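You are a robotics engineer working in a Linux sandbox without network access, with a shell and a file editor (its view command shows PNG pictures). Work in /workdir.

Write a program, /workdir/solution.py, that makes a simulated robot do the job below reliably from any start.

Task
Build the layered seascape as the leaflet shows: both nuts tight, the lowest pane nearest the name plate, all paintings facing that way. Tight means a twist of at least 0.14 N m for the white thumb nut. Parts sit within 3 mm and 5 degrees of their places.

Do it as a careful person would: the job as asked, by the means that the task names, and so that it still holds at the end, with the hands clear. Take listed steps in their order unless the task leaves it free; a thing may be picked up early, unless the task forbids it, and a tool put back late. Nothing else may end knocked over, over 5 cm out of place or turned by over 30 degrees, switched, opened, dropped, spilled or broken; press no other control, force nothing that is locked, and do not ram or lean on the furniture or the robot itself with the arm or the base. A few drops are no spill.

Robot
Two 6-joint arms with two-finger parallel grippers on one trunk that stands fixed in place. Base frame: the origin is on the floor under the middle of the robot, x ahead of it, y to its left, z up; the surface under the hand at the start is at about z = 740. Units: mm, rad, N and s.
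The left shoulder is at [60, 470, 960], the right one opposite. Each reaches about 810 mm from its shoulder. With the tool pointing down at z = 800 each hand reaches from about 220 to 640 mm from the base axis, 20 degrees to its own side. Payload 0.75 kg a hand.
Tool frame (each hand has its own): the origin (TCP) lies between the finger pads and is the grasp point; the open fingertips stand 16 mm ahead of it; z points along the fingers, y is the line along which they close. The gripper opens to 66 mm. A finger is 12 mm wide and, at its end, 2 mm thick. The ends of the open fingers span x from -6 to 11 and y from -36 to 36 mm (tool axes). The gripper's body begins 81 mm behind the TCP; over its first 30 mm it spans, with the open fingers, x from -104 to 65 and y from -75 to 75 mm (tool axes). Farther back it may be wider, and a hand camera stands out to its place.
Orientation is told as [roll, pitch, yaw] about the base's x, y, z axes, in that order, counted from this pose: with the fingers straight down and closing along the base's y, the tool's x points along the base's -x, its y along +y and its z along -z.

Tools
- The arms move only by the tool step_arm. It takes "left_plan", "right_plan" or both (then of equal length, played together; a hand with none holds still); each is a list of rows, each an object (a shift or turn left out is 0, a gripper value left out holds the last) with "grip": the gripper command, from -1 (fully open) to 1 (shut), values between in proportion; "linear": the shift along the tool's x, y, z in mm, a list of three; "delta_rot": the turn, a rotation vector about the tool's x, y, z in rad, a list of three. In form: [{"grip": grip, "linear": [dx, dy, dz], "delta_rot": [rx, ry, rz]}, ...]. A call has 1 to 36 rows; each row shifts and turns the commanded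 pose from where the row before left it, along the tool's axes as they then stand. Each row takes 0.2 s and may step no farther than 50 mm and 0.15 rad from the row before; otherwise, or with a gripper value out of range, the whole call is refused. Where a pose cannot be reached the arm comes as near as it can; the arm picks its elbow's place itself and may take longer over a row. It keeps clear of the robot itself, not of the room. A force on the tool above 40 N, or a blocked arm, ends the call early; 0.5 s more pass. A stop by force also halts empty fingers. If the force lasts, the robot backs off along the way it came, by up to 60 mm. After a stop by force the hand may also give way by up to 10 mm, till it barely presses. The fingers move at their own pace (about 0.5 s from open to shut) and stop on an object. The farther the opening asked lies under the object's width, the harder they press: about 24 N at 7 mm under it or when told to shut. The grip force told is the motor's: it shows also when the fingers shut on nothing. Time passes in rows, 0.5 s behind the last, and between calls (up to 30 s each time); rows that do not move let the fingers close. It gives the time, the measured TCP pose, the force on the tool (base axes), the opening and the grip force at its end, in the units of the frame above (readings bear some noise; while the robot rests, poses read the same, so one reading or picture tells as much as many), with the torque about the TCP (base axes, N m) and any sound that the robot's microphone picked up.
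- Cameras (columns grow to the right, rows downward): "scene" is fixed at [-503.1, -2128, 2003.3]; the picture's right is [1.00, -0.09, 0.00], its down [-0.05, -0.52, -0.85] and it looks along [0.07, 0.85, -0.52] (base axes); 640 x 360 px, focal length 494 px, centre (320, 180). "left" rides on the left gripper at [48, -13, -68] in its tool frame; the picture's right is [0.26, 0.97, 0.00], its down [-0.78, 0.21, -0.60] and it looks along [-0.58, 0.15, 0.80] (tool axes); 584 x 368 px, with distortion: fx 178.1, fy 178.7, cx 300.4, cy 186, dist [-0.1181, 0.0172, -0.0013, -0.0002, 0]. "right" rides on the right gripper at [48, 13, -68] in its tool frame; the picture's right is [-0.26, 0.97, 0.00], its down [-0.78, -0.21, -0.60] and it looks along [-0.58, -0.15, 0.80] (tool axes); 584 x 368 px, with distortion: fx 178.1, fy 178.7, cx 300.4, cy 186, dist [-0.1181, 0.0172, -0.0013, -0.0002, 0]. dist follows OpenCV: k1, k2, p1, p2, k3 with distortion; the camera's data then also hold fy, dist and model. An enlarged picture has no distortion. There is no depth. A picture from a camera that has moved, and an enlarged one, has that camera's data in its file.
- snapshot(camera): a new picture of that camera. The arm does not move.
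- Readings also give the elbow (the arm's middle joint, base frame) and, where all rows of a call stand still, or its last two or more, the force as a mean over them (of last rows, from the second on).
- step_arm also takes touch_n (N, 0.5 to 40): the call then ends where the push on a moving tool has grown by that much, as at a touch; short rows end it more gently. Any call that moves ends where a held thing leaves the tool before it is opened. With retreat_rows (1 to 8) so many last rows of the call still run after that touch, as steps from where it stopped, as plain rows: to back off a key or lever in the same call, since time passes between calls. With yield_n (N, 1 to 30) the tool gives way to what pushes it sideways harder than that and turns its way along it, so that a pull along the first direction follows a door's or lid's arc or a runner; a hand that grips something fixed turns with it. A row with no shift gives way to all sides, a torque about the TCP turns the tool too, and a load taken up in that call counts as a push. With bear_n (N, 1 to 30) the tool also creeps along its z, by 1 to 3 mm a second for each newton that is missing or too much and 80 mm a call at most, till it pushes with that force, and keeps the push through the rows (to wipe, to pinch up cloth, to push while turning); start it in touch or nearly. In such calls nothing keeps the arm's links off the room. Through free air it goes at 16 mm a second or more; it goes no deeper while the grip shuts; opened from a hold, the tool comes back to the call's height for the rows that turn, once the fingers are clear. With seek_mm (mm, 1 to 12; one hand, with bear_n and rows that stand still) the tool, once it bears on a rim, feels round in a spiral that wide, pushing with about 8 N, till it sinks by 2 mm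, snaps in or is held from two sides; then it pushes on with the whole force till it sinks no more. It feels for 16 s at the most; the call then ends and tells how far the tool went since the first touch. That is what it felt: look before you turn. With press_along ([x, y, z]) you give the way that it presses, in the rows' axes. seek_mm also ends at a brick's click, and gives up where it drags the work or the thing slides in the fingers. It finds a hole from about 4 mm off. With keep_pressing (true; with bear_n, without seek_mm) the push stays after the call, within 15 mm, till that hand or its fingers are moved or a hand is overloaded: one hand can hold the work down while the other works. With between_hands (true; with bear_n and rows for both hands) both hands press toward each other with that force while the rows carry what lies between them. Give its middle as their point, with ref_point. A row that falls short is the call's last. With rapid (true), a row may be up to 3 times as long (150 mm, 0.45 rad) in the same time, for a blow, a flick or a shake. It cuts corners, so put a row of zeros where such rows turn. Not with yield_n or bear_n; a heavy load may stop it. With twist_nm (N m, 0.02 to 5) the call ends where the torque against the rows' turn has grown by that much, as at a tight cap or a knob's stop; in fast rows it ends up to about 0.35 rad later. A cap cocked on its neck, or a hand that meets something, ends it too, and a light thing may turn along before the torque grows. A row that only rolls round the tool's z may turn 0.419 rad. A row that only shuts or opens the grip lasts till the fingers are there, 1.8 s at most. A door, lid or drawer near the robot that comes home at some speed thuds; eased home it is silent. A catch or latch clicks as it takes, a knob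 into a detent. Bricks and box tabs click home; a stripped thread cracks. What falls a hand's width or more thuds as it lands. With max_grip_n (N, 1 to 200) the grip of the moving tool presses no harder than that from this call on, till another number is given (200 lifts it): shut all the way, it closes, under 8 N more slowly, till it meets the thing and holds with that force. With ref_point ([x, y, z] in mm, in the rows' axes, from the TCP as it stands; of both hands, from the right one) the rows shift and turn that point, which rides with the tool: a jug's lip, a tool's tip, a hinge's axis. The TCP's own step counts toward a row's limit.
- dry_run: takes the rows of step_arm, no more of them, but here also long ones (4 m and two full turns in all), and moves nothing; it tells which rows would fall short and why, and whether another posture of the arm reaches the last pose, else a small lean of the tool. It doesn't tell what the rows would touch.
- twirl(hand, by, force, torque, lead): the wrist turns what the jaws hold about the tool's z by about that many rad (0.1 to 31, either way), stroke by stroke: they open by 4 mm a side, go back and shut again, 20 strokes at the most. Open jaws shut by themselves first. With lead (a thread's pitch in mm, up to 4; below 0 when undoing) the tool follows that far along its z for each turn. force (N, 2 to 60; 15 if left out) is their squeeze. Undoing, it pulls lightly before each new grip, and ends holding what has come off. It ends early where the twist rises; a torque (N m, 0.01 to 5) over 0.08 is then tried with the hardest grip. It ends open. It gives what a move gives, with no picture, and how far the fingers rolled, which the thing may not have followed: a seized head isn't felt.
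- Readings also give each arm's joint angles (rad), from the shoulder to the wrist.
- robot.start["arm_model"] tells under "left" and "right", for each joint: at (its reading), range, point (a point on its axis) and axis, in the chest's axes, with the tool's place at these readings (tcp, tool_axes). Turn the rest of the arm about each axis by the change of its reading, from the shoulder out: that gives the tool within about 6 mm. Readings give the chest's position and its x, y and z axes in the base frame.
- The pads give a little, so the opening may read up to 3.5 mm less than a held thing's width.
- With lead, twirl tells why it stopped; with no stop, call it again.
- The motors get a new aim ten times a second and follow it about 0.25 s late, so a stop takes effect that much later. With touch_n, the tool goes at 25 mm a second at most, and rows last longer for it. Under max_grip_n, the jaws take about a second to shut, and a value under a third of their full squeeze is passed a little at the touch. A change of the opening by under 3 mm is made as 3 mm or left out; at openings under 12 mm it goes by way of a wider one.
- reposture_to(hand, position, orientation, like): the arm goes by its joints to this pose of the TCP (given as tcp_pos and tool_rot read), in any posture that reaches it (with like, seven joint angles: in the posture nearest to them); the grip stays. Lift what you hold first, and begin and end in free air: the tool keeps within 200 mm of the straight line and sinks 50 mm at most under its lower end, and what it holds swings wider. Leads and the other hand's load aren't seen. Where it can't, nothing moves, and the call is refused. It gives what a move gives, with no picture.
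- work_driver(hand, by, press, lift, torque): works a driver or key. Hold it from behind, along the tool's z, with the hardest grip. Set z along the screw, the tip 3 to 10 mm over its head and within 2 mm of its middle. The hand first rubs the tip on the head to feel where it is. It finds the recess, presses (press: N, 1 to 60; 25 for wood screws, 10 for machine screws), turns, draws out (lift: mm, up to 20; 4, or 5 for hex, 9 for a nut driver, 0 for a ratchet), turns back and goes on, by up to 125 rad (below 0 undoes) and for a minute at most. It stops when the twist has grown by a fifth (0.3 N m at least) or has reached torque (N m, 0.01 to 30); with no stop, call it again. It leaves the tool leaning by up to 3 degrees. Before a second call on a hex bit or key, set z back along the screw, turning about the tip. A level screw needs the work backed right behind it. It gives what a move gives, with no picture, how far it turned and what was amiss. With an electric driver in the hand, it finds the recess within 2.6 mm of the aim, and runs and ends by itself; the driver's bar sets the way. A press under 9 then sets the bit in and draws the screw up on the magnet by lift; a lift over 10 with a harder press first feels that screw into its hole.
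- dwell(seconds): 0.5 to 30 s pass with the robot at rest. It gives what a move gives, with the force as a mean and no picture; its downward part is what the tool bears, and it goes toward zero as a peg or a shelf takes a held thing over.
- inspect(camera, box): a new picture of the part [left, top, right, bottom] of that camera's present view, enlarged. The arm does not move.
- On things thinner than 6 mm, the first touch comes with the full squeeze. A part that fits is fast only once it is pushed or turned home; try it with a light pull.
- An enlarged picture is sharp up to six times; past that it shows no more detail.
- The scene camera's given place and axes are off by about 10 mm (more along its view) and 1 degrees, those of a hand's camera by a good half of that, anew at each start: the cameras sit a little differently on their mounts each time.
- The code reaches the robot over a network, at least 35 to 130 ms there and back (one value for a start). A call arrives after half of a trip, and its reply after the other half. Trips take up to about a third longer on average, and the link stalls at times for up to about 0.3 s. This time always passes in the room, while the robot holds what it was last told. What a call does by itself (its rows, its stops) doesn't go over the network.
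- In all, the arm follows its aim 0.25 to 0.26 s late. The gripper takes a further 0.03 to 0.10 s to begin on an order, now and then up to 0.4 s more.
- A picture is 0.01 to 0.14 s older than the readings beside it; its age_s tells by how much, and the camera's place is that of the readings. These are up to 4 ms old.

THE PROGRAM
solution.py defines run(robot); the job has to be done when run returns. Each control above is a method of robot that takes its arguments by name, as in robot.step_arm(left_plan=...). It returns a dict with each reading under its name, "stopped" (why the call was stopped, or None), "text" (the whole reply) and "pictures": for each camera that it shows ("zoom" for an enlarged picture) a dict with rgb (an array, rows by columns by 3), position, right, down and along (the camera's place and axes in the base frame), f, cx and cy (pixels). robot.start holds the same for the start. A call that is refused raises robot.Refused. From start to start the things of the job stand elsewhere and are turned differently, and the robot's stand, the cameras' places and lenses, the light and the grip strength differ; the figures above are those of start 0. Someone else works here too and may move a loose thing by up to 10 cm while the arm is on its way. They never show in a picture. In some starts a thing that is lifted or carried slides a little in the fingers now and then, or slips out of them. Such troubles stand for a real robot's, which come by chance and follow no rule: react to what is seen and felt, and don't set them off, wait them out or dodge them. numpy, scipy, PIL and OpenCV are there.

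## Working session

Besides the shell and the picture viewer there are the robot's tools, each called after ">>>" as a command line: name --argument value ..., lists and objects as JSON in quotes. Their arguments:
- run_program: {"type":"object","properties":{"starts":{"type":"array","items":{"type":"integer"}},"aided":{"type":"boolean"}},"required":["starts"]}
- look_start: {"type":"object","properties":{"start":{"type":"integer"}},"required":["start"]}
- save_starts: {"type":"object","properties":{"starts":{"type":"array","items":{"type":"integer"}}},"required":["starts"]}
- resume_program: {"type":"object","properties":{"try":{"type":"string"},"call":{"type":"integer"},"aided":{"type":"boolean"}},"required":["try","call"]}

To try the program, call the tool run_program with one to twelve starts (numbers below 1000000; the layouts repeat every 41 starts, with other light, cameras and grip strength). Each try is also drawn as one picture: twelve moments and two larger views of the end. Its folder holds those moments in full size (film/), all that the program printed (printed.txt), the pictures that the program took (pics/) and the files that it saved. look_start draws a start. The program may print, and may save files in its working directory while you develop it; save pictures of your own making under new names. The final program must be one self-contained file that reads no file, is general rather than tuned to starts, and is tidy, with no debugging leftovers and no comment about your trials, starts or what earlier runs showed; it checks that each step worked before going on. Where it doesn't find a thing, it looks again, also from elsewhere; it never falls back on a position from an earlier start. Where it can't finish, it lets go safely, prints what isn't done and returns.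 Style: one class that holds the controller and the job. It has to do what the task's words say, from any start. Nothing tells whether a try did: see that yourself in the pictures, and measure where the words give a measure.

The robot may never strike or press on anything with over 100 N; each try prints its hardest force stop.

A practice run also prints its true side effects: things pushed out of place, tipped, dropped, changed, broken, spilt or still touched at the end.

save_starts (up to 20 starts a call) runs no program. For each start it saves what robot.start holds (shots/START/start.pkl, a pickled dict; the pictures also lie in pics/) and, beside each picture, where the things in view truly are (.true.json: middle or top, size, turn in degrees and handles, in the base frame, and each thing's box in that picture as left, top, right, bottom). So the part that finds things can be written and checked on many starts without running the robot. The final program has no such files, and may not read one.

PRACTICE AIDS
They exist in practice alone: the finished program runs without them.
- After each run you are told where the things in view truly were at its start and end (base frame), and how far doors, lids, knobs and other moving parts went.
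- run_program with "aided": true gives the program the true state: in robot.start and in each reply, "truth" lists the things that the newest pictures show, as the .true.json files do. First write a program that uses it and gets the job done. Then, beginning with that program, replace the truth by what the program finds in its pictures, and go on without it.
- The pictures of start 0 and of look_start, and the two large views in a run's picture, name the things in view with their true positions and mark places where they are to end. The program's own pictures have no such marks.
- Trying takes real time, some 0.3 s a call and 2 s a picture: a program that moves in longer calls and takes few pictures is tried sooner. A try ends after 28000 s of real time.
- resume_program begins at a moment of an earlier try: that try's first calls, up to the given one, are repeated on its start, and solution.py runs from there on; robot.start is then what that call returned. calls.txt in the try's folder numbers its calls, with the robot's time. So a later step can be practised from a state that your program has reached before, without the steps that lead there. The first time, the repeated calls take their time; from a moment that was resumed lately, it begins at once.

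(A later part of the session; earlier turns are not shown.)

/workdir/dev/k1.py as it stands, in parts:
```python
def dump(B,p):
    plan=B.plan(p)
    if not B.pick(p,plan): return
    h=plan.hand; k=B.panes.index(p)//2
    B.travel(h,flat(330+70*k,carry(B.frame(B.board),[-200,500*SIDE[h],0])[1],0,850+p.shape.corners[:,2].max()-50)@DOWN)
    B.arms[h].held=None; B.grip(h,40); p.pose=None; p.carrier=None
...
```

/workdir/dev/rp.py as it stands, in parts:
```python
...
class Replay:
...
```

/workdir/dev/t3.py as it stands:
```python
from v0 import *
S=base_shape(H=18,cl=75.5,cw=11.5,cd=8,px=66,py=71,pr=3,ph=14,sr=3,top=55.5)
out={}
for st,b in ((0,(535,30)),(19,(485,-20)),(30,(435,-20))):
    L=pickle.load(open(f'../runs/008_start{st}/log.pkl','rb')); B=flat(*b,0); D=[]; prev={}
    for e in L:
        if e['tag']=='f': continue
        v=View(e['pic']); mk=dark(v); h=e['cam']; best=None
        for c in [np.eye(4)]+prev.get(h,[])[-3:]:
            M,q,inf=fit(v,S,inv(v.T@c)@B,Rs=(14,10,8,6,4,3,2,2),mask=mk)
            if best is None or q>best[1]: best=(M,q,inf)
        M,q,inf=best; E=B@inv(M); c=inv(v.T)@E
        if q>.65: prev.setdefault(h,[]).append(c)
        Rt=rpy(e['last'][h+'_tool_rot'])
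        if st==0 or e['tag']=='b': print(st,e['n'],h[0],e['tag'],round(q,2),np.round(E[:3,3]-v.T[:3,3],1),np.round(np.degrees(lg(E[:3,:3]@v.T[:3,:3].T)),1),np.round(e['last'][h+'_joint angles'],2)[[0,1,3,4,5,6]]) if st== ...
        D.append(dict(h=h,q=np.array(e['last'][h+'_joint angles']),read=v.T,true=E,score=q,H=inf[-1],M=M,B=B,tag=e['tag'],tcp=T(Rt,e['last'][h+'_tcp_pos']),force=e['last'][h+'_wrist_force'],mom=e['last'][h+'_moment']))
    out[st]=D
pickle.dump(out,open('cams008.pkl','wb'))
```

>>> run_program --starts '[246,247,249,252,254,257,259,260,261,262,267,268]' --aided true

```text
start 246: the program ran to its end; ended at 1045 s after 562 calls; force stops 0; side effects: none; picture: runs/029_start246/film.png
truly, at the start (base frame, mm): seascape base middle [535.0, 30.0, 778.0], turned -90.0 degrees; light bar middle [388.0, 13.0, 758.0], turned 10.0 degrees; notched rail middle [545.0, 169.0, 763.0], turned 90.0 degrees; notched rail middle [544.0, -144.0, 763.0], turned 91.0 degrees; sand pane middle [405.0, -245.0, 775.0], turned -90.0 degrees; surf pane middle [390.0, 305.0, 781.0], turned -90.0 degrees; wave pane middle [515.0, -245.0, 787.0], turned -90.0 degrees; boat pane middle [475.0, 305.0, 793.0], turned -90.0 degrees; lighthouse pane middle [560.0, 305.0, 799.0], turned -90.0 degrees; hill pane middle [630.0, -265.0, 805.0], turned -90.0 degrees; sunset pane middle [653.0, 325.0, 811.0], turned -90.0 degrees; white thumb nut middle [466.0, -101.0, 759.0], turned 167.0 degrees; white thumb nut middle [422.0, 285.0, 759.0], turned -178.0 degrees; seascape board middle [605.0, 30.0, 751.0], turned -90.0 degrees
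truly, at the end (base frame, mm): seascape base middle [427.0, 17.0, 778.0], turned -89.0 degrees; light bar middle [426.0, 17.0, 771.0], turned 91.0 degrees; notched rail middle [425.0, 83.0, 785.0], turned 91.0 degrees; notched rail middle [427.0, -50.0, 785.0], turned -89.0 degrees; sand pane middle [360.0, 15.0, 806.0], turned -89.0 degrees; surf pane middle [382.0, 15.0, 812.0], turned -89.0 degrees; wave pane middle [404.0, 17.0, 818.0], turned -89.0 degrees; boat pane middle [427.0, 16.0, 824.0], turned -89.0 degrees; lighthouse pane middle [448.0, 17.0, 830.0], turned -89.0 degrees; hill pane middle [708.0, -269.0, 752.0], turned -91.0 degrees; sunset pane middle [492.0, 18.0, 842.0], turned -89.0 degrees; white thumb nut middle [354.0, -149.0, 759.0], turned -147.0 degrees; white thumb nut middle [422.0, 285.0, 759.0], turned -178.0 degrees; teal t-shirt middle [523.0, -620.0, 770.0], its own corners (two of the hem, then the upper outer ends) [[446.0, -599.0, 742.0], [512.0, -649.0, 745.0], [511.0, -706.0, 741.0], [468.0, -531.0, 741.0]], the middle of its top edge [622.0, -645.0, 749.0], 18% lying open; blue glass block middle [625.0, 478.0, 751.0], turned 75.0 degrees

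start 247: the program ran to its end; ended at 629 s after 352 calls; force stops 0; side effects: none; picture: runs/029_start247/film.png
truly, at the start (base frame, mm): seascape base middle [535.0, 24.0, 778.0], turned -89.0 degrees; light bar middle [390.0, 34.0, 758.0], turned 7.0 degrees; notched rail middle [523.0, 177.0, 763.0], turned -110.0 degrees; notched rail middle [547.0, -115.0, 763.0], turned -89.0 degrees; sand pane middle [409.0, -253.0, 775.0], turned -89.0 degrees; surf pane middle [386.0, 297.0, 781.0], turned -89.0 degrees; wave pane middle [519.0, -252.0, 787.0], turned -89.0 degrees; boat pane middle [471.0, 298.0, 793.0], turned -89.0 degrees; lighthouse pane middle [556.0, 299.0, 799.0], turned -89.0 degrees; hill pane middle [634.0, -270.0, 805.0], turned -89.0 degrees; sunset pane middle [648.0, 320.0, 811.0], turned -89.0 degrees; white thumb nut middle [467.0, -219.0, 759.0], turned -22.0 degrees; white thumb nut middle [340.0, 254.0, 759.0], turned 17.0 degrees; seascape board middle [605.0, 25.0, 751.0], turned -89.0 degrees
truly, at the end (base frame, mm): seascape base middle [426.0, 12.0, 778.0], turned -88.0 degrees; light bar middle [425.0, 12.0, 771.0], turned 92.0 degrees; notched rail middle [423.0, 78.0, 785.0], turned 92.0 degrees; notched rail middle [428.0, -54.0, 785.0], turned -88.0 degrees; sand pane middle [370.0, -250.0, 752.0], turned -92.0 degrees; surf pane middle [381.0, 10.0, 812.0], turned -87.0 degrees; wave pane middle [470.0, -255.0, 765.0], turned -91.0 degrees; boat pane middle [471.0, 298.0, 793.0], turned -89.0 degrees; hill pane middle [634.0, -270.0, 805.0], turned -89.0 degrees; sunset pane middle [650.0, 320.0, 811.0], turned -89.0 degrees; white thumb nut middle [340.0, 254.0, 759.0], turned 17.0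 degrees; teal t-shirt middle [523.0, -620.0, 770.0], its own corners (two of the hem, then the upper outer ends) [[446.0, -599.0, 742.0], [512.0, -649.0, 745.0], [511.0, -706.0, 741.0], [468.0, -531.0, 741.0]], the middle of its top edge [622.0, -645.0, 749.0], 18% lying open; seascape board middle [605.0, 25.0, 751.0], turned -89.0 degrees; seascape leaflet middle [777.0, 27.0, 883.0], turned -89.0 degrees
Traceback (most recent call last):
  File "solution.py", line 1093, in grip
    self.play(hand, [{"grip": grip_for(opening)}], self.arms[hand].aim)
    ~~~~~~~~~^^^^^^^^^^^^^^^^^^^^^^^^^^^^^^^^^^^^^^^^^^^^^^^^^^^^^^^^^^
  File "solution.py", line 972, in play
    raise LookupError(f"the {each.held.name} has left the fingers")
LookupError: the wave pane has left the fingers

During handling of the above exception, another exception occurred:

Traceback (most recent call last):
  File "solution.py", line 1345, in search
    views = self.survey()
  File "solution.py", line 2148, in survey
    if s.surveys>MAXSURVEY: raise KeyboardInterrupt('dev survey limit')
                            ^^^^^^^^^^^^^^^^^^^^^^^^^^^^^^^^^^^^^^^^^^^
KeyboardInterrupt: dev survey limit

start 249: the program ran to its end; ended at 586 s after 314 calls; force stops 0; side effects: none; picture: runs/029_start249/film.png
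truly, at the start (base frame, mm): seascape base middle [475.0, 31.0, 778.0], turned -90.0 degrees; light bar middle [298.0, -63.0, 758.0], turned 6.0 degrees; notched rail middle [484.0, 171.0, 763.0], turned 90.0 degrees; notched rail middle [486.0, -108.0, 763.0], turned -90.0 degrees; sand pane middle [347.0, -244.0, 775.0], turned -90.0 degrees; surf pane middle [329.0, 306.0, 781.0], turned -90.0 degrees; wave pane middle [457.0, -244.0, 787.0], turned -90.0 degrees; boat pane middle [414.0, 306.0, 793.0], turned -90.0 degrees; lighthouse pane middle [499.0, 307.0, 799.0], turned -90.0 degrees; hill pane middle [572.0, -263.0, 805.0], turned -90.0 degrees; sunset pane middle [591.0, 327.0, 811.0], turned -90.0 degrees; white thumb nut middle [346.0, -72.0, 759.0], turned 39.0 degrees; white thumb nut middle [351.0, 220.0, 759.0], turned -175.0 degrees; seascape board middle [545.0, 32.0, 751.0], turned -90.0 degrees; seascape leaflet middle [717.0, 33.0, 883.0], turned -90.0 degrees
truly, at the end (base frame, mm): seascape base middle [399.0, 34.0, 778.0], turned -89.0 degrees; light bar middle [398.0, 34.0, 771.0], turned 91.0 degrees; notched rail middle [398.0, 99.0, 785.0], turned 91.0 degrees; notched rail middle [401.0, -32.0, 785.0], turned -89.0 degrees; sand pane middle [320.0, -234.0, 760.0], turned -90.0 degrees; surf pane middle [326.0, 307.0, 781.0], turned -90.0 degrees; wave pane middle [457.0, -244.0, 787.0], turned -90.0 degrees; boat pane middle [414.0, 306.0, 793.0], turned -90.0 degrees; lighthouse pane middle [499.0, 307.0, 799.0], turned -90.0 degrees; hill pane middle [572.0, -263.0, 805.0], turned -90.0 degrees; sunset pane middle [592.0, 327.0, 811.0], turned -90.0 degrees; white thumb nut middle [297.0, -150.0, 759.0], turned 41.0 degrees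; white thumb nut middle [351.0, 220.0, 759.0], turned -175.0 degrees; teal t-shirt middle [473.0, -570.0, 770.0], its own corners (two of the hem, then the upper outer ends) [[396.0, -549.0, 742.0], [462.0, -599.0, 745.0], [461.0, -656.0, 741.0], [418.0, -481.0, 741.0]], the middle of its top edge [572.0, -595.0, 749.0], 18% lying open; seascape board middle [545.0, 32.0, 751.0], turned -90.0 degrees; blue glass block middle [575.0, 528.0, 751.0], turned 75.0 degrees
Traceback (most recent call last):
  File "solution.py", line 1345, in search
    views = self.survey()
  File "solution.py", line 2148, in survey
    if s.surveys>MAXSURVEY: raise KeyboardInterrupt('dev survey limit')
                            ^^^^^^^^^^^^^^^^^^^^^^^^^^^^^^^^^^^^^^^^^^^
KeyboardInterrupt: dev survey limit

start 252: the program ran to its end; ended at 871 s after 501 calls; force stops 0; side effects: none; picture: runs/029_start252/film.png
truly, at the start (base frame, mm): seascape base middle [507.0, 31.0, 778.0], turned -86.0 degrees; light bar middle [327.0, 125.0, 758.0], turned -168.0 degrees; notched rail middle [507.0, 170.0, 763.0], turned 94.0 degrees; notched rail middle [486.0, -115.0, 763.0], turned -74.0 degrees; sand pane middle [398.0, -253.0, 775.0], turned -86.0 degrees; surf pane middle [343.0, 295.0, 781.0], turned -86.0 degrees; wave pane middle [508.0, -245.0, 787.0], turned -86.0 degrees; boat pane middle [427.0, 301.0, 793.0], turned -86.0 degrees; lighthouse pane middle [512.0, 307.0, 799.0], turned -86.0 degrees; hill pane middle [624.0, -256.0, 805.0], turned -86.0 degrees; sunset pane middle [603.0, 334.0, 811.0], turned -86.0 degrees; white thumb nut middle [347.0, -163.0, 759.0], turned -152.0 degrees; white thumb nut middle [308.0, 258.0, 759.0], turned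 -45.0 degrees; seascape board middle [577.0, 36.0, 751.0], turned -86.0 degrees; seascape leaflet middle [748.0, 49.0, 883.0], turned -86.0 degrees
truly, at the end (base frame, mm): seascape base middle [399.0, 23.0, 778.0], turned -86.0 degrees; light bar middle [399.0, 23.0, 771.0], turned 94.0 degrees; notched rail middle [394.0, 89.0, 785.0], turned 94.0 degrees; notched rail middle [404.0, -43.0, 785.0], turned -86.0 degrees; sand pane middle [390.0, -210.0, 786.0], turned -86.0 degrees; surf pane middle [355.0, 20.0, 812.0], turned -86.0 degrees; wave pane middle [377.0, 21.0, 818.0], turned -86.0 degrees; boat pane middle [399.0, 24.0, 824.0], turned -86.0 degrees; lighthouse pane middle [421.0, 25.0, 830.0], turned -86.0 degrees; hill pane middle [443.0, 26.0, 836.0], turned -86.0 degrees; sunset pane middle [675.0, 340.0, 752.0], turned -86.0 degrees; white thumb nut middle [347.0, -163.0, 759.0], turned -152.0 degrees; teal t-shirt middle [474.0, -570.0, 770.0], its own corners (two of the hem, then the upper outer ends) [[396.0, -549.0, 742.0], [462.0, -599.0, 745.0], [461.0, -656.0, 741.0], [418.0, -481.0, 741.0]], the middle of its top edge [572.0, -595.0, 749.0], 18% lying open; blue glass block middle [575.0, 528.0, 751.0], turned 75.0 degrees

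start 254: the program ran to its end; ended at 498 s after 276 calls; force stops 0; side effects: none; picture: runs/029_start254/film.png
truly, at the start (base frame, mm): seascape base middle [485.0, -20.0, 778.0], turned -90.0 degrees; light bar middle [336.0, -68.0, 758.0], turned -177.0 degrees; notched rail middle [299.0, 290.0, 763.0], turned 175.0 degrees; notched rail middle [495.0, -159.0, 763.0], turned -90.0 degrees; sand pane middle [355.0, -295.0, 775.0], turned -90.0 degrees; surf pane middle [340.0, 255.0, 781.0], turned -90.0 degrees; wave pane middle [465.0, -295.0, 787.0], turned -90.0 degrees; boat pane middle [425.0, 255.0, 793.0], turned -90.0 degrees; lighthouse pane middle [510.0, 255.0, 799.0], turned -90.0 degrees; hill pane middle [580.0, -315.0, 805.0], turned -90.0 degrees; sunset pane middle [603.0, 275.0, 811.0], turned -90.0 degrees; white thumb nut middle [430.0, -261.0, 759.0], turned 27.0 degrees; white thumb nut middle [375.0, 277.0, 759.0], turned 30.0 degrees; seascape board middle [555.0, -20.0, 751.0], turned -90.0 degrees; seascape leaflet middle [727.0, -20.0, 883.0], turned -90.0 degrees
truly, at the end (base frame, mm): seascape base middle [394.0, 7.0, 778.0], turned -91.0 degrees; light bar middle [394.0, 7.0, 771.0], turned 89.0 degrees; notched rail middle [396.0, 72.0, 785.0], turned 89.0 degrees; notched rail middle [394.0, -59.0, 785.0], turned -90.0 degrees; sand pane middle [329.0, -288.0, 760.0], turned -90.0 degrees; surf pane middle [307.0, 248.0, 759.0], turned -90.0 degrees; wave pane middle [465.0, -295.0, 787.0], turned -90.0 degrees; boat pane middle [425.0, 255.0, 793.0], turned -90.0 degrees; lighthouse pane middle [510.0, 255.0, 799.0], turned -90.0 degrees; hill pane middle [580.0, -315.0, 805.0],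 turned -90.0 degrees; sunset pane middle [603.0, 275.0, 811.0], turned -90.0 degrees; white thumb nut middle [430.0, -261.0, 759.0], turned 27.0 degrees; white thumb nut middle [375.0, 277.0, 759.0], turned 30.0 degrees; seascape board middle [555.0, -20.0, 751.0], turned -90.0 degrees; blue glass block middle [575.0, 428.0, 751.0], turned 75.0 degrees; green glass block middle [572.0, 543.0, 751.0], turned -15.0 degrees
Traceback (most recent call last):
  File "solution.py", line 1093, in grip
    self.play(hand, [{"grip": grip_for(opening)}], self.arms[hand].aim)
    ~~~~~~~~~^^^^^^^^^^^^^^^^^^^^^^^^^^^^^^^^^^^^^^^^^^^^^^^^^^^^^^^^^^
  File "solution.py", line 972, in play
    raise LookupError(f"the {each.held.name} has left the fingers")
LookupError: the surf pane has left the fingers

During handling of the above exception, another exception occurred:

Traceback (most recent call last):
  File "solution.py", line 1345, in search
    views = self.survey()
  File "solution.py", line 2148, in survey
    if s.surveys>MAXSURVEY: raise KeyboardInterrupt('dev survey limit')
                            ^^^^^^^^^^^^^^^^^^^^^^^^^^^^^^^^^^^^^^^^^^^
KeyboardInterrupt: dev survey limit

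start 257: the program ran to its end; ended at 676 s after 404 calls; force stops 0; side effects: none; picture: runs/029_start257/film.png
truly, at the start (base frame, mm): seascape base middle [480.0, -18.0, 778.0], turned -89.0 degrees; light bar middle [330.0, -19.0, 758.0], turned 1.0 degrees; notched rail middle [489.0, 122.0, 763.0], turned 91.0 degrees; notched rail middle [492.0, -157.0, 763.0], turned -89.0 degrees; sand pane middle [353.0, -294.0, 775.0], turned -89.0 degrees; surf pane middle [333.0, 256.0, 781.0], turned -89.0 degrees; wave pane middle [463.0, -293.0, 787.0], turned -89.0 degrees; boat pane middle [418.0, 257.0, 793.0], turned -89.0 degrees; lighthouse pane middle [503.0, 258.0, 799.0], turned -89.0 degrees; hill pane middle [578.0, -312.0, 805.0], turned -89.0 degrees; sunset pane middle [595.0, 279.0, 811.0], turned -89.0 degrees; white thumb nut middle [294.0, -168.0, 759.0], turned -113.0 degrees; white thumb nut middle [389.0, 334.0, 759.0], turned -65.0 degrees; seascape board middle [550.0, -17.0, 751.0], turned -89.0 degrees; seascape leaflet middle [722.0, -15.0, 883.0], turned -89.0 degrees
truly, at the end (base frame, mm): seascape base middle [388.0, 9.0, 778.0], turned -90.0 degrees; light bar middle [387.0, 9.0, 771.0], turned -90.0 degrees; notched rail middle [388.0, 75.0, 785.0], turned 90.0 degrees; notched rail middle [388.0, -58.0, 785.0], turned -90.0 degrees; sand pane middle [322.0, 9.0, 806.0], turned -90.0 degrees; surf pane middle [344.0, 10.0, 812.0], turned -90.0 degrees; wave pane middle [424.0, -293.0, 759.0], turned -89.0 degrees; boat pane middle [388.0, 8.0, 824.0], turned -90.0 degrees; lighthouse pane middle [455.0, 258.0, 764.0], turned -89.0 degrees; hill pane middle [578.0, -312.0, 805.0], turned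 -89.0 degrees; sunset pane middle [598.0, 279.0, 811.0], turned -89.0 degrees; white thumb nut middle [294.0, -168.0, 759.0], turned -113.0 degrees; white thumb nut middle [389.0, 334.0, 759.0], turned -65.0 degrees; seascape board middle [550.0, -17.0, 751.0], turned -89.0 degrees; blue glass block middle [575.0, 428.0, 751.0], turned 75.0 degrees; seascape leaflet middle [722.0, -15.0, 883.0], turned -89.0 degrees
Traceback (most recent call last):
  File "solution.py", line 1093, in grip
    self.play(hand, [{"grip": grip_for(opening)}], self.arms[hand].aim)
    ~~~~~~~~~^^^^^^^^^^^^^^^^^^^^^^^^^^^^^^^^^^^^^^^^^^^^^^^^^^^^^^^^^^
  File "solution.py", line 972, in play
    raise LookupError(f"the {each.held.name} has left the fingers")
LookupError: the lighthouse pane has left the fingers

During handling of the above exception, another exception occurred:

Traceback (most recent call last):
  File "solution.py", line 1345, in search
    views = self.survey()
  File "solution.py", line 2148, in survey
    if s.surveys>MAXSURVEY: raise KeyboardInterrupt('dev survey limit')
                            ^^^^^^^^^^^^^^^^^^^^^^^^^^^^^^^^^^^^^^^^^^^
KeyboardInterrupt: dev survey limit

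start 259: the program ran to its end; ended at 969 s after 552 calls; force stops 0; side effects: none; picture: runs/029_start259/film.png
truly, at the start (base frame, mm): seascape base middle [521.0, 11.0, 778.0], turned -90.0 degrees; light bar middle [371.0, 12.0, 758.0], turned 0.0 degrees; notched rail middle [531.0, 151.0, 763.0], turned 90.0 degrees; notched rail middle [531.0, -128.0, 763.0], turned -90.0 degrees; sand pane middle [391.0, -264.0, 775.0], turned -90.0 degrees; surf pane middle [377.0, 287.0, 781.0], turned -90.0 degrees; wave pane middle [501.0, -264.0, 787.0], turned -90.0 degrees; boat pane middle [462.0, 286.0, 793.0], turned -90.0 degrees; lighthouse pane middle [547.0, 286.0, 799.0], turned -90.0 degrees; hill pane middle [616.0, -284.0, 805.0], turned -90.0 degrees; sunset pane middle [639.0, 306.0, 811.0], turned -90.0 degrees; white thumb nut middle [360.0, 180.0, 759.0], turned 64.0 degrees; white thumb nut middle [492.0, 226.0, 759.0], turned 147.0 degrees; seascape board middle [591.0, 11.0, 751.0], turned -90.0 degrees
truly, at the end (base frame, mm): seascape base middle [426.0, 14.0, 778.0], turned -90.0 degrees; light bar middle [425.0, 15.0, 771.0], turned -90.0 degrees; notched rail middle [425.0, 81.0, 785.0], turned 90.0 degrees; notched rail middle [425.0, -52.0, 785.0], turned -90.0 degrees; sand pane middle [359.0, 13.0, 806.0], turned -90.0 degrees; surf pane middle [329.0, 288.0, 752.0], turned -90.0 degrees; wave pane middle [404.0, 14.0, 818.0], turned -90.0 degrees; boat pane middle [425.0, 13.0, 824.0], turned -90.0 degrees; lighthouse pane middle [447.0, 13.0, 830.0], turned -90.0 degrees; hill pane middle [469.0, 15.0, 836.0], turned -90.0 degrees; sunset pane middle [491.0, 15.0, 842.0], turned -90.0 degrees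; white thumb nut middle [339.0, -129.0, 759.0], turned -106.0 degrees; white thumb nut middle [459.0, 154.0, 759.0], turned 46.0 degrees; teal t-shirt middle [523.0, -620.0, 770.0], its own corners (two of the hem, then the upper outer ends) [[446.0, -599.0, 742.0], [512.0, -649.0, 745.0], [511.0, -706.0, 741.0], [468.0, -531.0, 741.0]], the middle of its top edge [622.0, -645.0, 749.0], 18% lying open; blue glass block middle [625.0, 478.0, 751.0], turned 75.0 degrees

start 260: the program ran to its end; ended at 783 s after 440 calls; force stops 0; side effects: none; picture: runs/029_start260/film.png
truly, at the start (base frame, mm): seascape base middle [523.0, 25.0, 778.0], turned -90.0 degrees; light bar middle [354.0, 41.0, 758.0], turned 167.0 degrees; notched rail middle [533.0, 165.0, 763.0], turned 90.0 degrees; notched rail middle [537.0, -215.0, 763.0], turned -2.0 degrees; sand pane middle [393.0, -250.0, 775.0], turned -90.0 degrees; surf pane middle [377.0, 300.0, 781.0], turned -90.0 degrees; wave pane middle [503.0, -250.0, 787.0], turned -90.0 degrees; boat pane middle [462.0, 300.0, 793.0], turned -90.0 degrees; lighthouse pane middle [547.0, 300.0, 799.0], turned -90.0 degrees; hill pane middle [618.0, -270.0, 805.0], turned -90.0 degrees; sunset pane middle [640.0, 320.0, 811.0], turned -90.0 degrees; white thumb nut middle [372.0, 148.0, 759.0], turned -7.0 degrees; white thumb nut middle [409.0, 204.0, 759.0], turned 140.0 degrees; seascape board middle [593.0, 25.0, 751.0], turned -90.0 degrees; seascape leaflet middle [764.0, 26.0, 883.0], turned -90.0 degrees
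truly, at the end (base frame, mm): seascape base middle [430.0, 12.0, 778.0], turned -89.0 degrees; light bar middle [430.0, 12.0, 771.0], turned -89.0 degrees; notched rail middle [429.0, 78.0, 785.0], turned 91.0 degrees; notched rail middle [432.0, -54.0, 785.0], turned -89.0 degrees; sand pane middle [365.0, 10.0, 806.0], turned -89.0 degrees; surf pane middle [386.0, 10.0, 812.0], turned -89.0 degrees; wave pane middle [408.0, 11.0, 818.0], turned -89.0 degrees; boat pane middle [386.0, 220.0, 769.0], turned -92.0 degrees; lighthouse pane middle [483.0, 292.0, 762.0], turned -90.0 degrees; hill pane middle [618.0, -270.0, 805.0], turned -90.0 degrees; sunset pane middle [642.0, 320.0, 811.0], turned -90.0 degrees; white thumb nut middle [345.0, -116.0, 759.0], turned -98.0 degrees; white thumb nut middle [390.0, 202.0, 759.0], turned 148.0 degrees; blue glass block middle [625.0, 478.0, 751.0], turned 75.0 degrees; seascape board middle [593.0, 25.0, 751.0], turned -90.0 degrees; blue glass block middle [708.0, 477.0, 751.0], turned -100.0 degrees
Traceback (most recent call last):
  File "solution.py", line 1093, in grip
    self.play(hand, [{"grip": grip_for(opening)}], self.arms[hand].aim)
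    ~~~~~~~~~^^^^^^^^^^^^^^^^^^^^^^^^^^^^^^^^^^^^^^^^^^^^^^^^^^^^^^^^^^
  File "solution.py", line 972, in play
    raise LookupError(f"the {each.held.name} has left the fingers")
LookupError: the lighthouse pane has left the fingers

During handling of the above exception, another exception occurred:

Traceback (most recent call last):
  File "solution.py", line 1345, in search
    views = self.survey()
  File "solution.py", line 2148, in survey
    if s.surveys>MAXSURVEY: raise KeyboardInterrupt('dev survey limit')
                            ^^^^^^^^^^^^^^^^^^^^^^^^^^^^^^^^^^^^^^^^^^^
KeyboardInterrupt: dev survey limit

start 261: the program ran to its end; ended at 883 s after 517 calls; force stops 0; side effects: none; picture: runs/029_start261/film.png
truly, at the start (base frame, mm): seascape base middle [532.0, 32.0, 778.0], turned -89.0 degrees; light bar middle [361.0, -61.0, 758.0], turned -169.0 degrees; notched rail middle [540.0, 171.0, 763.0], turned 91.0 degrees; notched rail middle [543.0, -107.0, 763.0], turned -89.0 degrees; sand pane middle [405.0, -245.0, 775.0], turned -89.0 degrees; surf pane middle [383.0, 305.0, 781.0], turned -89.0 degrees; wave pane middle [515.0, -244.0, 787.0], turned -89.0 degrees; boat pane middle [468.0, 306.0, 793.0], turned -89.0 degrees; lighthouse pane middle [553.0, 307.0, 799.0], turned -89.0 degrees; hill pane middle [630.0, -262.0, 805.0], turned -89.0 degrees; sunset pane middle [646.0, 328.0, 811.0], turned -89.0 degrees; white thumb nut middle [438.0, -195.0, 759.0], turned -32.0 degrees; white thumb nut middle [415.0, 205.0, 759.0], turned -178.0 degrees; seascape board middle [602.0, 33.0, 751.0], turned -89.0 degrees; seascape leaflet middle [773.0, 35.0, 883.0], turned -89.0 degrees
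truly, at the end (base frame, mm): seascape base middle [425.0, 17.0, 778.0], turned -89.0 degrees; light bar middle [424.0, 16.0, 771.0], turned -89.0 degrees; notched rail middle [423.0, 83.0, 785.0], turned 91.0 degrees; notched rail middle [426.0, -50.0, 785.0], turned -89.0 degrees; sand pane middle [359.0, 15.0, 806.0], turned -89.0 degrees; surf pane middle [380.0, 16.0, 812.0], turned -89.0 degrees; wave pane middle [402.0, 16.0, 818.0], turned -89.0 degrees; boat pane middle [424.0, 16.0, 824.0], turned -89.0 degrees; lighthouse pane middle [446.0, 16.0, 830.0], turned -89.0 degrees; hill pane middle [575.0, -265.0, 764.0], turned -89.0 degrees; sunset pane middle [490.0, 18.0, 842.0], turned -89.0 degrees; white thumb nut middle [438.0, -195.0, 759.0], turned -32.0 degrees; white thumb nut middle [415.0, 205.0, 759.0], turned -178.0 degrees; blue glass block middle [625.0, 478.0, 751.0], turned 75.0 degrees; teal t-shirt middle [523.0, -620.0, 770.0], its own corners (two of the hem, then the upper outer ends) [[446.0, -599.0, 742.0], [512.0, -649.0, 745.0], [511.0, -706.0, 741.0], [468.0, -531.0, 741.0]], the middle of its top edge [622.0, -645.0, 749.0], 18% lying open

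start 262: the program ran to its end; ended at 326 s after 181 calls; force stops 0; side effects: none; picture: runs/029_start262/film.png
truly, at the start (base frame, mm): seascape base middle [492.0, -42.0, 778.0], turned -88.0 degrees; light bar middle [342.0, -47.0, 758.0], turned 2.0 degrees; notched rail middle [497.0, 98.0, 763.0], turned 92.0 degrees; notched rail middle [507.0, -180.0, 763.0], turned -88.0 degrees; sand pane middle [371.0, -321.0, 775.0], turned -88.0 degrees; surf pane middle [337.0, 228.0, 781.0], turned -88.0 degrees; wave pane middle [481.0, -317.0, 787.0], turned -88.0 degrees; boat pane middle [422.0, 231.0, 793.0], turned -88.0 degrees; lighthouse pane middle [507.0, 234.0, 799.0], turned -88.0 degrees; hill pane middle [597.0, -333.0, 805.0], turned -88.0 degrees; sunset pane middle [599.0, 257.0, 811.0], turned -88.0 degrees; white thumb nut middle [505.0, -230.0, 759.0], turned 91.0 degrees; white thumb nut middle [386.0, 254.0, 759.0], turned -42.0 degrees; seascape board middle [562.0, -39.0, 751.0], turned -88.0 degrees; seascape leaflet middle [733.0, -33.0, 883.0], turned -88.0 degrees
truly, at the end (base frame, mm): seascape base middle [492.0, -42.0, 778.0], turned -88.0 degrees; light bar middle [492.0, -42.0, 771.0], turned -88.0 degrees; notched rail middle [497.0, 98.0, 763.0], turned 92.0 degrees; notched rail middle [371.0, -104.0, 763.0], turned 2.0 degrees; sand pane middle [371.0, -321.0, 775.0], turned -88.0 degrees; surf pane middle [337.0, 228.0, 781.0], turned -88.0 degrees; wave pane middle [481.0, -317.0, 787.0], turned -88.0 degrees; boat pane middle [422.0, 231.0, 793.0], turned -88.0 degrees; lighthouse pane middle [507.0, 234.0, 799.0], turned -88.0 degrees; hill pane middle [597.0, -333.0, 805.0],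 turned -88.0 degrees; sunset pane middle [599.0, 257.0, 811.0], turned -88.0 degrees; white thumb nut middle [505.0, -230.0, 759.0], turned 91.0 degrees; white thumb nut middle [386.0, 254.0, 759.0], turned -42.0 degrees; blue glass block middle [575.0, 428.0, 751.0], turned 75.0 degrees; seascape board middle [562.0, -39.0, 751.0], turned -88.0 degrees; blue glass block middle [658.0, 427.0, 751.0], turned -100.0 degrees
Traceback (most recent call last):
  File "solution.py", line 2159, in g
    r.say(name.upper(),*[getattr(x,'name',x) for x in a if isinstance(x,str) or hasattr(x,'name')]); out=f(s,*a,**k)
                                                                                                         ~^^^^^^^^^^
  File "solution.py", line 1981, in mount
    raise RuntimeError(f"the {thing.name} doesn't go into its place")
RuntimeError: the rail doesn't go into its place

start 267: the program ran to its end; ended at 901 s after 516 calls; force stops 0; side effects: none; picture: runs/029_start267/film.png
truly, at the start (base frame, mm): seascape base middle [481.0, -36.0, 778.0], turned -90.0 degrees; light bar middle [310.0, 88.0, 758.0], turned 14.0 degrees; notched rail middle [492.0, 103.0, 763.0], turned 90.0 degrees; notched rail middle [496.0, -187.0, 763.0], turned -76.0 degrees; sand pane middle [350.0, -310.0, 775.0], turned -90.0 degrees; surf pane middle [337.0, 240.0, 781.0], turned -90.0 degrees; wave pane middle [460.0, -311.0, 787.0], turned -90.0 degrees; boat pane middle [422.0, 239.0, 793.0], turned -90.0 degrees; lighthouse pane middle [507.0, 239.0, 799.0], turned -90.0 degrees; hill pane middle [575.0, -331.0, 805.0], turned -90.0 degrees; sunset pane middle [600.0, 259.0, 811.0], turned -90.0 degrees; white thumb nut middle [297.0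, -282.0, 759.0], turned -56.0 degrees; white thumb nut middle [377.0, 316.0, 759.0], turned 124.0 degrees; seascape board middle [551.0, -36.0, 751.0], turned -90.0 degrees; seascape leaflet middle [723.0, -37.0, 883.0], turned -90.0 degrees
truly, at the end (base frame, mm): seascape base middle [375.0, -6.0, 778.0], turned -91.0 degrees; light bar middle [374.0, -6.0, 771.0], turned 89.0 degrees; notched rail middle [375.0, 60.0, 785.0], turned 89.0 degrees; notched rail middle [373.0, -72.0, 785.0], turned -91.0 degrees; sand pane middle [308.0, -5.0, 806.0], turned -91.0 degrees; surf pane middle [330.0, -5.0, 812.0], turned -91.0 degrees; wave pane middle [353.0, -7.0, 818.0], turned -91.0 degrees; boat pane middle [374.0, -5.0, 824.0], turned -91.0 degrees; lighthouse pane middle [443.0, 240.0, 762.0], turned -90.0 degrees; hill pane middle [495.0, -302.0, 761.0], turned -90.0 degrees; sunset pane middle [602.0, 259.0, 811.0], turned -90.0 degrees; white thumb nut middle [377.0, 316.0, 759.0], turned 124.0 degrees; teal t-shirt middle [473.0, -670.0, 770.0], its own corners (two of the hem, then the upper outer ends) [[396.0, -649.0, 742.0], [462.0, -699.0, 745.0], [461.0, -756.0, 741.0], [418.0, -581.0, 741.0]], the middle of its top edge [572.0, -695.0, 749.0], 18% lying open; blue glass block middle [575.0, 428.0, 751.0], turned 75.0 degrees; seascape board middle [551.0, -36.0, 751.0], turned -90.0 degrees; seascape leaflet middle [723.0, -37.0, 883.0], turned -90.0 degrees
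Traceback (most recent call last):
  File "solution.py", line 1093, in grip
    self.play(hand, [{"grip": grip_for(opening)}], self.arms[hand].aim)
    ~~~~~~~~~^^^^^^^^^^^^^^^^^^^^^^^^^^^^^^^^^^^^^^^^^^^^^^^^^^^^^^^^^^
  File "solution.py", line 972, in play
    raise LookupError(f"the {each.held.name} has left the fingers")
LookupError: the hill pane has left the fingers

During handling of the above exception, another exception occurred:

Traceback (most recent call last):
  File "solution.py", line 1345, in search
    views = self.survey()
  File "solution.py", line 2148, in survey
    if s.surveys>MAXSURVEY: raise KeyboardInterrupt('dev survey limit')
                            ^^^^^^^^^^^^^^^^^^^^^^^^^^^^^^^^^^^^^^^^^^^
KeyboardInterrupt: dev survey limit

start 268: the program ran to its end; ended at 752 s after 448 calls; force stops 0; side effects: none; picture: runs/029_start268/film.png
truly, at the start (base frame, mm): seascape base middle [484.0, 30.0, 778.0], turned -88.0 degrees; light bar middle [352.0, -14.0, 758.0], turned 4.0 degrees; notched rail middle [490.0, 169.0, 763.0], turned 92.0 degrees; notched rail middle [498.0, -109.0, 763.0], turned -88.0 degrees; sand pane middle [362.0, -249.0, 775.0], turned -88.0 degrees; surf pane middle [331.0, 301.0, 781.0], turned -88.0 degrees; wave pane middle [472.0, -246.0, 787.0], turned -88.0 degrees; boat pane middle [416.0, 303.0, 793.0], turned -88.0 degrees; lighthouse pane middle [501.0, 305.0, 799.0], turned -88.0 degrees; hill pane middle [587.0, -262.0, 805.0], turned -88.0 degrees; sunset pane middle [593.0, 328.0, 811.0], turned -88.0 degrees; white thumb nut middle [407.0, -164.0, 759.0], turned -111.0 degrees; white thumb nut middle [313.0, 141.0, 759.0], turned -162.0 degrees; seascape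 board middle [554.0, 32.0, 751.0], turned -88.0 degrees; seascape leaflet middle [726.0, 37.0, 883.0], turned -88.0 degrees
truly, at the end (base frame, mm): seascape base middle [391.0, 13.0, 778.0], turned -88.0 degrees; light bar middle [390.0, 13.0, 771.0], turned 92.0 degrees; notched rail middle [389.0, 80.0, 785.0], turned 92.0 degrees; notched rail middle [394.0, -53.0, 785.0], turned -88.0 degrees; sand pane middle [325.0, 10.0, 806.0], turned -88.0 degrees; surf pane middle [348.0, 13.0, 812.0], turned -88.0 degrees; wave pane middle [369.0, 12.0, 818.0], turned -88.0 degrees; boat pane middle [393.0, 13.0, 824.0], turned -88.0 degrees; lighthouse pane middle [454.0, 305.0, 764.0], turned -88.0 degrees; hill pane middle [516.0, -268.0, 760.0], turned -88.0 degrees; sunset pane middle [596.0, 328.0, 811.0], turned -88.0 degrees; white thumb nut middle [407.0, -164.0, 759.0], turned -111.0 degrees; white thumb nut middle [313.0, 141.0, 759.0], turned -162.0 degrees; teal t-shirt middle [473.0, -570.0, 770.0], its own corners (two of the hem, then the upper outer ends) [[396.0, -549.0, 742.0], [462.0, -599.0, 745.0], [461.0, -656.0, 741.0], [418.0, -481.0, 741.0]], the middle of its top edge [572.0, -595.0, 749.0], 18% lying open; seascape board middle [554.0, 32.0, 751.0], turned -88.0 degrees; blue glass block middle [575.0, 528.0, 751.0], turned 75.0 degrees
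Traceback (most recent call last):
  File "solution.py", line 1093, in grip
    self.play(hand, [{"grip": grip_for(opening)}], self.arms[hand].aim)
    ~~~~~~~~~^^^^^^^^^^^^^^^^^^^^^^^^^^^^^^^^^^^^^^^^^^^^^^^^^^^^^^^^^^
  File "solution.py", line 972, in play
    raise LookupError(f"the {each.held.name} has left the fingers")
LookupError: the hill pane has left the fingers

During handling of the above exception, another exception occurred:

Traceback (most recent call last):
  File "solution.py", line 1345, in search
    views = self.survey()
  File "solution.py", line 2148, in survey
    if s.surveys>MAXSURVEY: raise KeyboardInterrupt('dev survey limit')
                            ^^^^^^^^^^^^^^^^^^^^^^^^^^^^^^^^^^^^^^^^^^^
KeyboardInterrupt: dev survey limit
```

```bash
cd /workdir; for d in runs/029_*; do echo "== $d"; grep -E "DROPPED|TIPPING|FAILED|^RuntimeError|SCOOP|TURN_OVER$|TURN_OVER [a-z]|FIND_PANE ->|STOPPED|MARK" $d/log.txt | sed -e 's/ t [0-9.]*$//' -e 's/Traceback.*//' -e 's/FIND_PANE -> /fp:/' -e 's/RuntimeError: //' -e 's/ pane//' | cut -c1-60 | grep -v "SCOOP ->" | grep -vE "MARK (found|near)" | sed -e 's/FAILED.*/FAILED/' | tr '\n' ';' | cut -c1-1200; echo; done
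```

```text
== runs/029_start246
71 MARK bar;71 TIPPING rail -1 20.898714978926268;160 MARK rails;217 MARK sand;246 MARK surf;258 DROPPED wave 40;269 fp:True;277 fp:True;303 MARK wave;316 DROPPED boat 10;327 fp:True;335 fp:True;363 MARK boat;375 DROPPED lighthouse 0;386 fp:True;386 SCOOP lighthouse;404 fp:True;404 SCOOP lighthouse;422 fp:True;422 SCOOP lighthouse;463 MARK lighthouse;475 DROPPED hill 0;486 fp:True;486 SCOOP hill;504 fp:True;504 SCOOP hill;504 FAILED;no finger gets under the hill;504 MARK hill;515 DROPPED sunset 10;526 fp:True;534 fp:True;560 MARK sunset;

== runs/029_start247
71 MARK bar;71 TIPPING rail 1 19.005240693261022;146 MARK rails;169 STOPPED step_arm stopped in row 5 (right hand): the held;180 fp:False;211 fp:False;241 fp:False;271 FAILED;the sand can't be found;271 MARK sand;281 STOPPED step_arm stopped in row 5 (left hand): the held ;293 fp:True;302 fp:True;329 MARK surf;341 DROPPED wave 0;352 fp:False;    B.glide(h,[within_reach(h,there)],pace=0.5); r.say('DROP;

== runs/029_start249
70 MARK bar;114 MARK rails;154 DROPPED sand 10;165 fp:False;196 fp:False;226 fp:True;226 SCOOP sand;226 FAILED;no finger gets under the sand;226 MARK sand;237 DROPPED surf 0;248 fp:True;256 fp:False;287 fp:True;295 STOPPED step_arm stopped in row 4 (left hand): the held ;306 fp:True;314 fp:False;

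== runs/029_start252
70 MARK bar;115 MARK rails;138 DROPPED sand 40;149 fp:False;180 fp:False;210 fp:False;240 FAILED;the sand can't be found;240 MARK sand;251 DROPPED surf 0;262 fp:True;270 fp:True;297 MARK surf;318 fp:True;326 fp:True;352 MARK wave;364 DROPPED boat 0;375 fp:True;375 SCOOP boat;419 MARK boat;448 MARK lighthouse;477 MARK hill;489 DROPPED sunset 0;500 fp:True;500 SCOOP sunset;500 FAILED;no finger gets under the sunset;500 MARK sunset;

== runs/029_start254
68 MARK bar;128 MARK rails;151 DROPPED sand 10;162 fp:False;193 fp:False;223 fp:False;253 FAILED;the sand can't be found;253 MARK sand;264 DROPPED surf 10;276 fp:False;    B.glide(h,[within_reach(h,there)],pace=0.5); r.say('DROP;

== runs/029_start257
68 MARK bar;112 MARK rails;135 DROPPED sand 0;146 fp:True;154 fp:True;180 MARK sand;192 DROPPED surf 40;203 fp:True;211 fp:True;237 MARK surf;249 DROPPED wave 0;260 fp:False;291 fp:False;321 fp:False;351 FAILED;the wave can't be found;351 MARK wave;381 MARK boat;393 DROPPED lighthouse 0;404 fp:False;    B.glide(h,[within_reach(h,there)],pace=0.5); r.say('DROP;

== runs/029_start259
48 TIPPING light bar 1 18.624776187119267;101 MARK bar;145 MARK rails;217 MARK sand;229 DROPPED surf 0;240 fp:False;271 fp:False;301 fp:False;331 FAILED;the surf can't be found;331 MARK surf;342 DROPPED wave 0;353 fp:True;353 SCOOP wave;394 MARK wave;425 MARK boat;437 DROPPED lighthouse 10;448 fp:True;448 SCOOP lighthouse;492 MARK lighthouse;521 MARK hill;550 MARK sunset;

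== runs/029_start260
70 MARK bar;70 TIPPING rail -1 20.279525166178765;159 MARK rails;200 DROPPED sand 0;211 fp:True;219 fp:True;245 MARK sand;274 MARK surf;303 MARK wave;315 DROPPED boat 90;327 fp:False;358 fp:False;388 fp:False;418 FAILED;the boat can't be found;418 MARK boat;429 DROPPED lighthouse 10;440 fp:False;    B.glide(h,[within_reach(h,there)],pace=0.5); r.say('DROP;

== runs/029_start261
69 MARK bar;69 TIPPING rail -1 19.69954443957691;159 MARK rails;182 DROPPED sand 90;193 fp:True;201 fp:True;227 MARK sand;256 MARK surf;285 MARK wave;297 DROPPED boat 0;308 fp:True;316 fp:True;344 MARK boat;373 MARK lighthouse;385 DROPPED hill 0;396 fp:False;427 fp:False;457 fp:False;487 FAILED;the hill can't be found;487 MARK hill;515 MARK sunset;

== runs/029_start262
68 MARK bar;68 TIPPING rail 1 22.097055727817374;87 TURN_OVER rail;99 TURN_OVER rail;106 TURN_OVER rail;113 TURN_OVER rail;120 TURN_OVER rail;127 TURN_OVER rail;134 TURN_OVER rail;141 TURN_OVER rail;153 TURN_OVER rail;160 TURN_OVER rail;167 TURN_OVER rail;174 TURN_OVER rail;the rail doesn't go into its place;

== runs/029_start267
46 TIPPING light bar -1 20.6784127329789;64 TURN_OVER light bar;102 MARK bar;145 MARK rails;168 DROPPED sand 10;179 fp:True;187 fp:True;213 MARK sand;225 DROPPED surf 90;237 fp:True;247 fp:True;274 MARK surf;286 DROPPED wave 10;297 fp:True;305 fp:True;331 MARK wave;380 MARK boat;392 DROPPED lighthouse 0;403 fp:False;434 fp:False;464 fp:False;494 FAILED;the lighthouse can't be found;494 MARK lighthouse;505 DROPPED hill 40;516 fp:False;    B.glide(h,[within_reach(h,there)],pace=0.5); r.say('DROP;

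== runs/029_start268
87 MARK bar;131 MARK rails;154 DROPPED sand 0;165 fp:True;173 fp:True;199 MARK sand;228 MARK surf;257 MARK wave;288 MARK boat;300 DROPPED lighthouse 0;311 fp:False;342 fp:False;372 fp:False;402 FAILED;the lighthouse can't be found;402 MARK lighthouse;420 fp:True;428 fp:True;437 DROPPED hill 0;448 fp:False;    B.glide(h,[within_reach(h,there)],pace=0.5); r.say('DROP;
```

```bash
cd /workdir; cat dev/rp.py dev/rr.py; cat /tmp/t3.py /tmp/dr.py; cat dev/lg.sh; dev/lg.sh 029_start247 165 182 | cut -c1-230
```

```text
# replay of a logged run: replies and pictures in the logged order, whatever is asked
exec(open('/workdir/dev/env.py').read())
import glob
class Stop(BaseException): pass
class Replay:
    Refused=ZeroDivisionError
    def __init__(s,run,upto=1e9):
        s.L=pickle.load(open(f'/workdir/runs/{run}/log.pkl','rb')); s.n=0; s.upto=upto; st=int(run.split('start')[1])
        s.files=sorted(glob.glob(f'/workdir/runs/{run}/pics/*.png')); s.dir=f'/workdir/runs/{run}/pics'
        s.pics=[(f,json.load(open(f[:-3]+'json'))) for f in s.files]; s.k=0
        s.start=s.fill(s.L[0][2])
    def fill(s,r):
        r=dict(r); out={}
        for c,p in r['pictures'].items():
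            for f,j in s.pics:
                if f.endswith(c+'.png') and np.allclose(j['position'],p['position'],atol=.06) and abs(j['f']-p['f'])<.06 and abs(j['cx']-p['cx'])<.06: out[c]={**p,'rgb':cv2.imread(f)[...,::-1]}; break
            else: out[c]={**p,'rgb':np.zeros((368,584,3),np.uint8)}
        r['pictures']=out; return r
    def __getattr__(s,name):
        def f(**k):
            if s.n>=min(s.upto,len(s.L)-1): raise Stop
            s.n+=1; assert s.L[s.n][0]==name,(s.n,name,s.L[s.n][0]); return s.fill(s.L[s.n][2])
        return f
def replay(run,upto):
    "steps through the log without the program's logic; gives builder and the views taken"
    R=Replay(run); B=SeascapeBuilder(R); views=[]
    for n in range(1,upto+1):
        name,k,_=R.L[n]; r=B.call(name)
        if name in('snapshot','inspect'): v=B.view_of(k['camera'],list(r['pictures'].values())[0]); v.n=n; views.append(v)
    return B,views
def surveyed(run):
    R=Replay(run); n=[i for i,l in enumerate(R.L) if l[0]=='snapshot'][13]; B,V=replay(run,n)
    B.see_fingers(*V[:7]); B.see_fingers(*V[7:])
    assert B.find_base(V) and B.find_board(V); return B,V,R
# re-run the logic of a try's own solution.py on its logged replies
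exec(open('/workdir/dev/rp.py').read())
def rerun(run,upto,patch=None):
    ns={}; exec(open(f'/workdir/runs/{run}/solution.py').read(),ns); R=Replay(run,upto); S=ns['SeascapeBuilder']
    B=(patch(S,ns,R) if patch else S)(R)
    try:
        for n,f in ns['STEPS']: f(B)
    except Stop: pass
    return B,R,ns
exec(open('/tmp/dr.py').read().split("if __name__")[0])
ims=[]
for s,B,p,last,T,V in drops():
    t0=time.time(); p.pose=None; p.carrier=None; k=B.panes.index(p); ok=B.find_pane(p,V,B.frame(B.board)@flat(*HOLDERS[k],-pi/2,0)); t=T[0]
    M=B.frame(p) if ok else np.eye(4)
    print(s,p.name,t['centre'],t['yaw'],t['tilt'],ok,'got',carry(M,p.shape.middle),round(degrees(yaw_of(M))),round(degrees(np.arccos(M[2,2]))),'corners z',np.sort(carry(M,p.shape.corners)[:,2])[:4]-FLOOR,f'{time.time()-t0:.1f}s',len(V))
exec(open('/workdir/dev/env.py').read()); exec(open('/workdir/dev/hooks.py').read())
def drops():
    for s in range(164,172):
        for d in pickle.load(open(f'/workdir/runs/025_start{s}/data.pkl','rb')):
            if d[0]=='drop':
                B=SeascapeBuilder(Record(start=pickle.load(open('/workdir/shots/0/start.pkl','rb')))); restore(B,f'/workdir/runs/025_start{s}/ck_drop_{d[1].split()[0]}.pkl')
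                for v in d[4]: v.image=v.image.astype(np.float32)
                yield s,B,next(p for p in B.panes if p.name==d[1]),d[2],d[3],d[4]
if __name__=='__main__':
  ims=[]
  for s,B,p,last,T,V in drops():
    k=B.panes.index(p); B.put(p,B.board,flat(*HOLDERS[k],-pi/2,0),0); out=[]
    for v in V:
        for m in(1,16):
            f=B.sight(v,p.shape,lambda st:B.frame(p,st),B.blockers(v,p),m*(ASKEW+B.unrest(p))); out.append('-' if f is None else f'{f.share:.2f}/{f.size:.0f}/{f.surprise:.0f}')
    t=T[0] if T else {}; print(s,p.name,t.get('centre'),t.get('yaw'),t.get('tilt'),'holder',B.frame(p)[:2,3].round(),' '.join(out))
    v=V[0]; c=project(v,carry(inv(B.camera(v)),[t['centre']]),B.lens(v))[0].astype(int) if T else (292,184); c=np.clip(c,[110,90],[474,278])
    ims.append(label(cv2.resize(v.image[c[1]-90:c[1]+90,c[0]-110:c[0]+110].astype(np.uint8),None,fx=1.8,fy=1.8,interpolation=cv2.INTER_CUBIC),f'{s} {p.name}'))
  sheet(ims,cols=5)
#!/bin/sh
# lg.sh RUN FROM TO [pattern to drop]
awk -v a=$2 -v b=$3 '$1>=a && $1<=b' /workdir/runs/$1/log.txt | grep -v "${4:-TRUE}" | grep -v "  TEXT stopped" | sed -E 's/(miss \[[^]]*\]) \[[^]]*\]/\1/; s/ +/ /g; s/; the commanded.*//' | cut -c1-170
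165 glide right True miss [-0.27 -0.26 0.47] F [0.9, -0.3, 5.7] op 36.9 
166 glide right True miss [0.35 0.31 0.3 ] F [2.8, 0.3, 5.6] op 36.9 
166 DESCEND -> True
167 grip right 0 -> 4.2 24.2
167 TAKE_HOLD -> True
168 glide right True miss [-1.42 -0.76 -1.25] F [-1.1, -0.6, -10.7] op 4.2 in base (-29.3,-264.6,33.8|-0.0,-0.2,-90.8)
168 PICK -> True
168 PLACE right
168 INSERT right
169 STOPPED step_arm stopped in row 5 (right hand): the held thing left the tool
169 RECOVER sand pane
169 RELEASE right sand pane
170 grip right 10 -> 10.0 0.1
171 glide right True miss [-1.2 -0.78 -2.76] F [0.7, 0.8, -8.5] op 10.0 
171 RELEASE -> None
171 LOCATE sand pane
173 travel right True [ 377.64 -219.83 914.5 ] miss [ 1.57 -0.38 1.48]
174 see board True 0.91/150/0.8 moved (0.2,-0.4,-0.2|-0.0,-0.0,-0.0) pose (600.3,32.6,750.0|0.0,-0.0,1.7)
175 travel right True [ 468.63 -245.3 898.32] miss [ 0.83 -0.78 0.06]
176 see board True 0.86/102/1.1 moved (1.8,0.4,1.2|0.2,-0.1,-0.2) pose (600.3,32.6,750.1|0.0,-0.0,1.7)
177 travel right True [ 369.25 -176.79 908.6 ] miss [ 0.48 -0.04 1.3 ]
178 see board True 0.92/126/0.9 moved (0.1,-0.3,-0.3|-0.1,-0.0,0.1) pose (600.4,32.7,750.1|0.0,-0.0,1.7)
179 travel right True [ 396.31 -291.55 883.24] miss [1.27 0.23 0.06]
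180 see board True 0.85/183/1.5 moved (0.2,-1.4,-1.9|-0.3,-0.1,0.0) pose (600.4,32.6,750.0|0.0,-0.0,1.7)
180 SEARCH sand pane
180 FIND_PANE sand pane
180 MATCH sand pane
180 MATCH -> False
180 FIND_PANE -> False
181 travel right True [ 300. -330. 1000.] miss [ 0.37 -0.32 -0.14]
182 travel left True [ 310. 320. 1000.] miss [ 1.31 -1.32 -4.06]
```

```bash
mkdir -p /tmp/fp && cd /workdir && cat > dev/grab.py <<'EOF'
# replays a dev run and saves the inputs of each find_pane call
exec(open('/workdir/dev/rp.py').read())
import copy
run=sys.argv[1]; os.makedirs('/tmp/fp/w'+run,exist_ok=True); os.chdir('/tmp/fp/w'+run)
ns={}; exec(open(f'/workdir/runs/{run}/solution.py').read(),ns); R=Replay(run); S=ns['SeascapeBuilder']; fp=S.find_pane; ns['SHOW']=False
def f(s,pane,views,last):
    d={k:v for k,v in s.__dict__.items() if k not in('robot','fits','pick')}; d['reply']={k:v for k,v in s.reply.items() if k!='pictures'}
    T=[t for l in R.L[:R.n+1] for t in l[2].get('truth') or [] if t['name']==pane.name][-1]
    V=[Record(**{**vars(v),'image':v.image.astype(np.uint8)}) for v in views]
    d=ns['_plain'](d); out=fp(s,pane,views,last)
    pickle.dump((d,pane.name,V,last,T,out,pane.pose),open(f'/tmp/fp/{run[-3:]}_{R.n:03d}.pkl','wb')); return out
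S.find_pane=f
try: ns['run'](R)
except Stop: pass
print(run,R.n,len(R.L))
EOF
ls runs | grep 029_ | grep -v 262 | OMP_NUM_THREADS=1 timeout 570 xargs -P2 -n1 python3 dev/grab.py 2>&1 | grep -v "^ " | tail -30; ls /tmp/fp/*.pkl | wc -l
```

```text
Traceback (most recent call last):
KeyboardInterrupt: dev survey limit
029_start254 276 277
029_start252 501 502
Traceback (most recent call last):
LookupError: the lighthouse pane has left the fingers

During handling of the above exception, another exception occurred:

Traceback (most recent call last):
KeyboardInterrupt: dev survey limit
029_start257 404 405
029_start259 552 553
Traceback (most recent call last):
LookupError: the lighthouse pane has left the fingers

During handling of the above exception, another exception occurred:

Traceback (most recent call last):
KeyboardInterrupt: dev survey limit
029_start260 440 441
029_start261 517 518
Traceback (most recent call last):
LookupError: the hill pane has left the fingers

During handling of the above exception, another exception occurred:

Traceback (most recent call last):
KeyboardInterrupt: dev survey limit
029_start267 516 517
77
```

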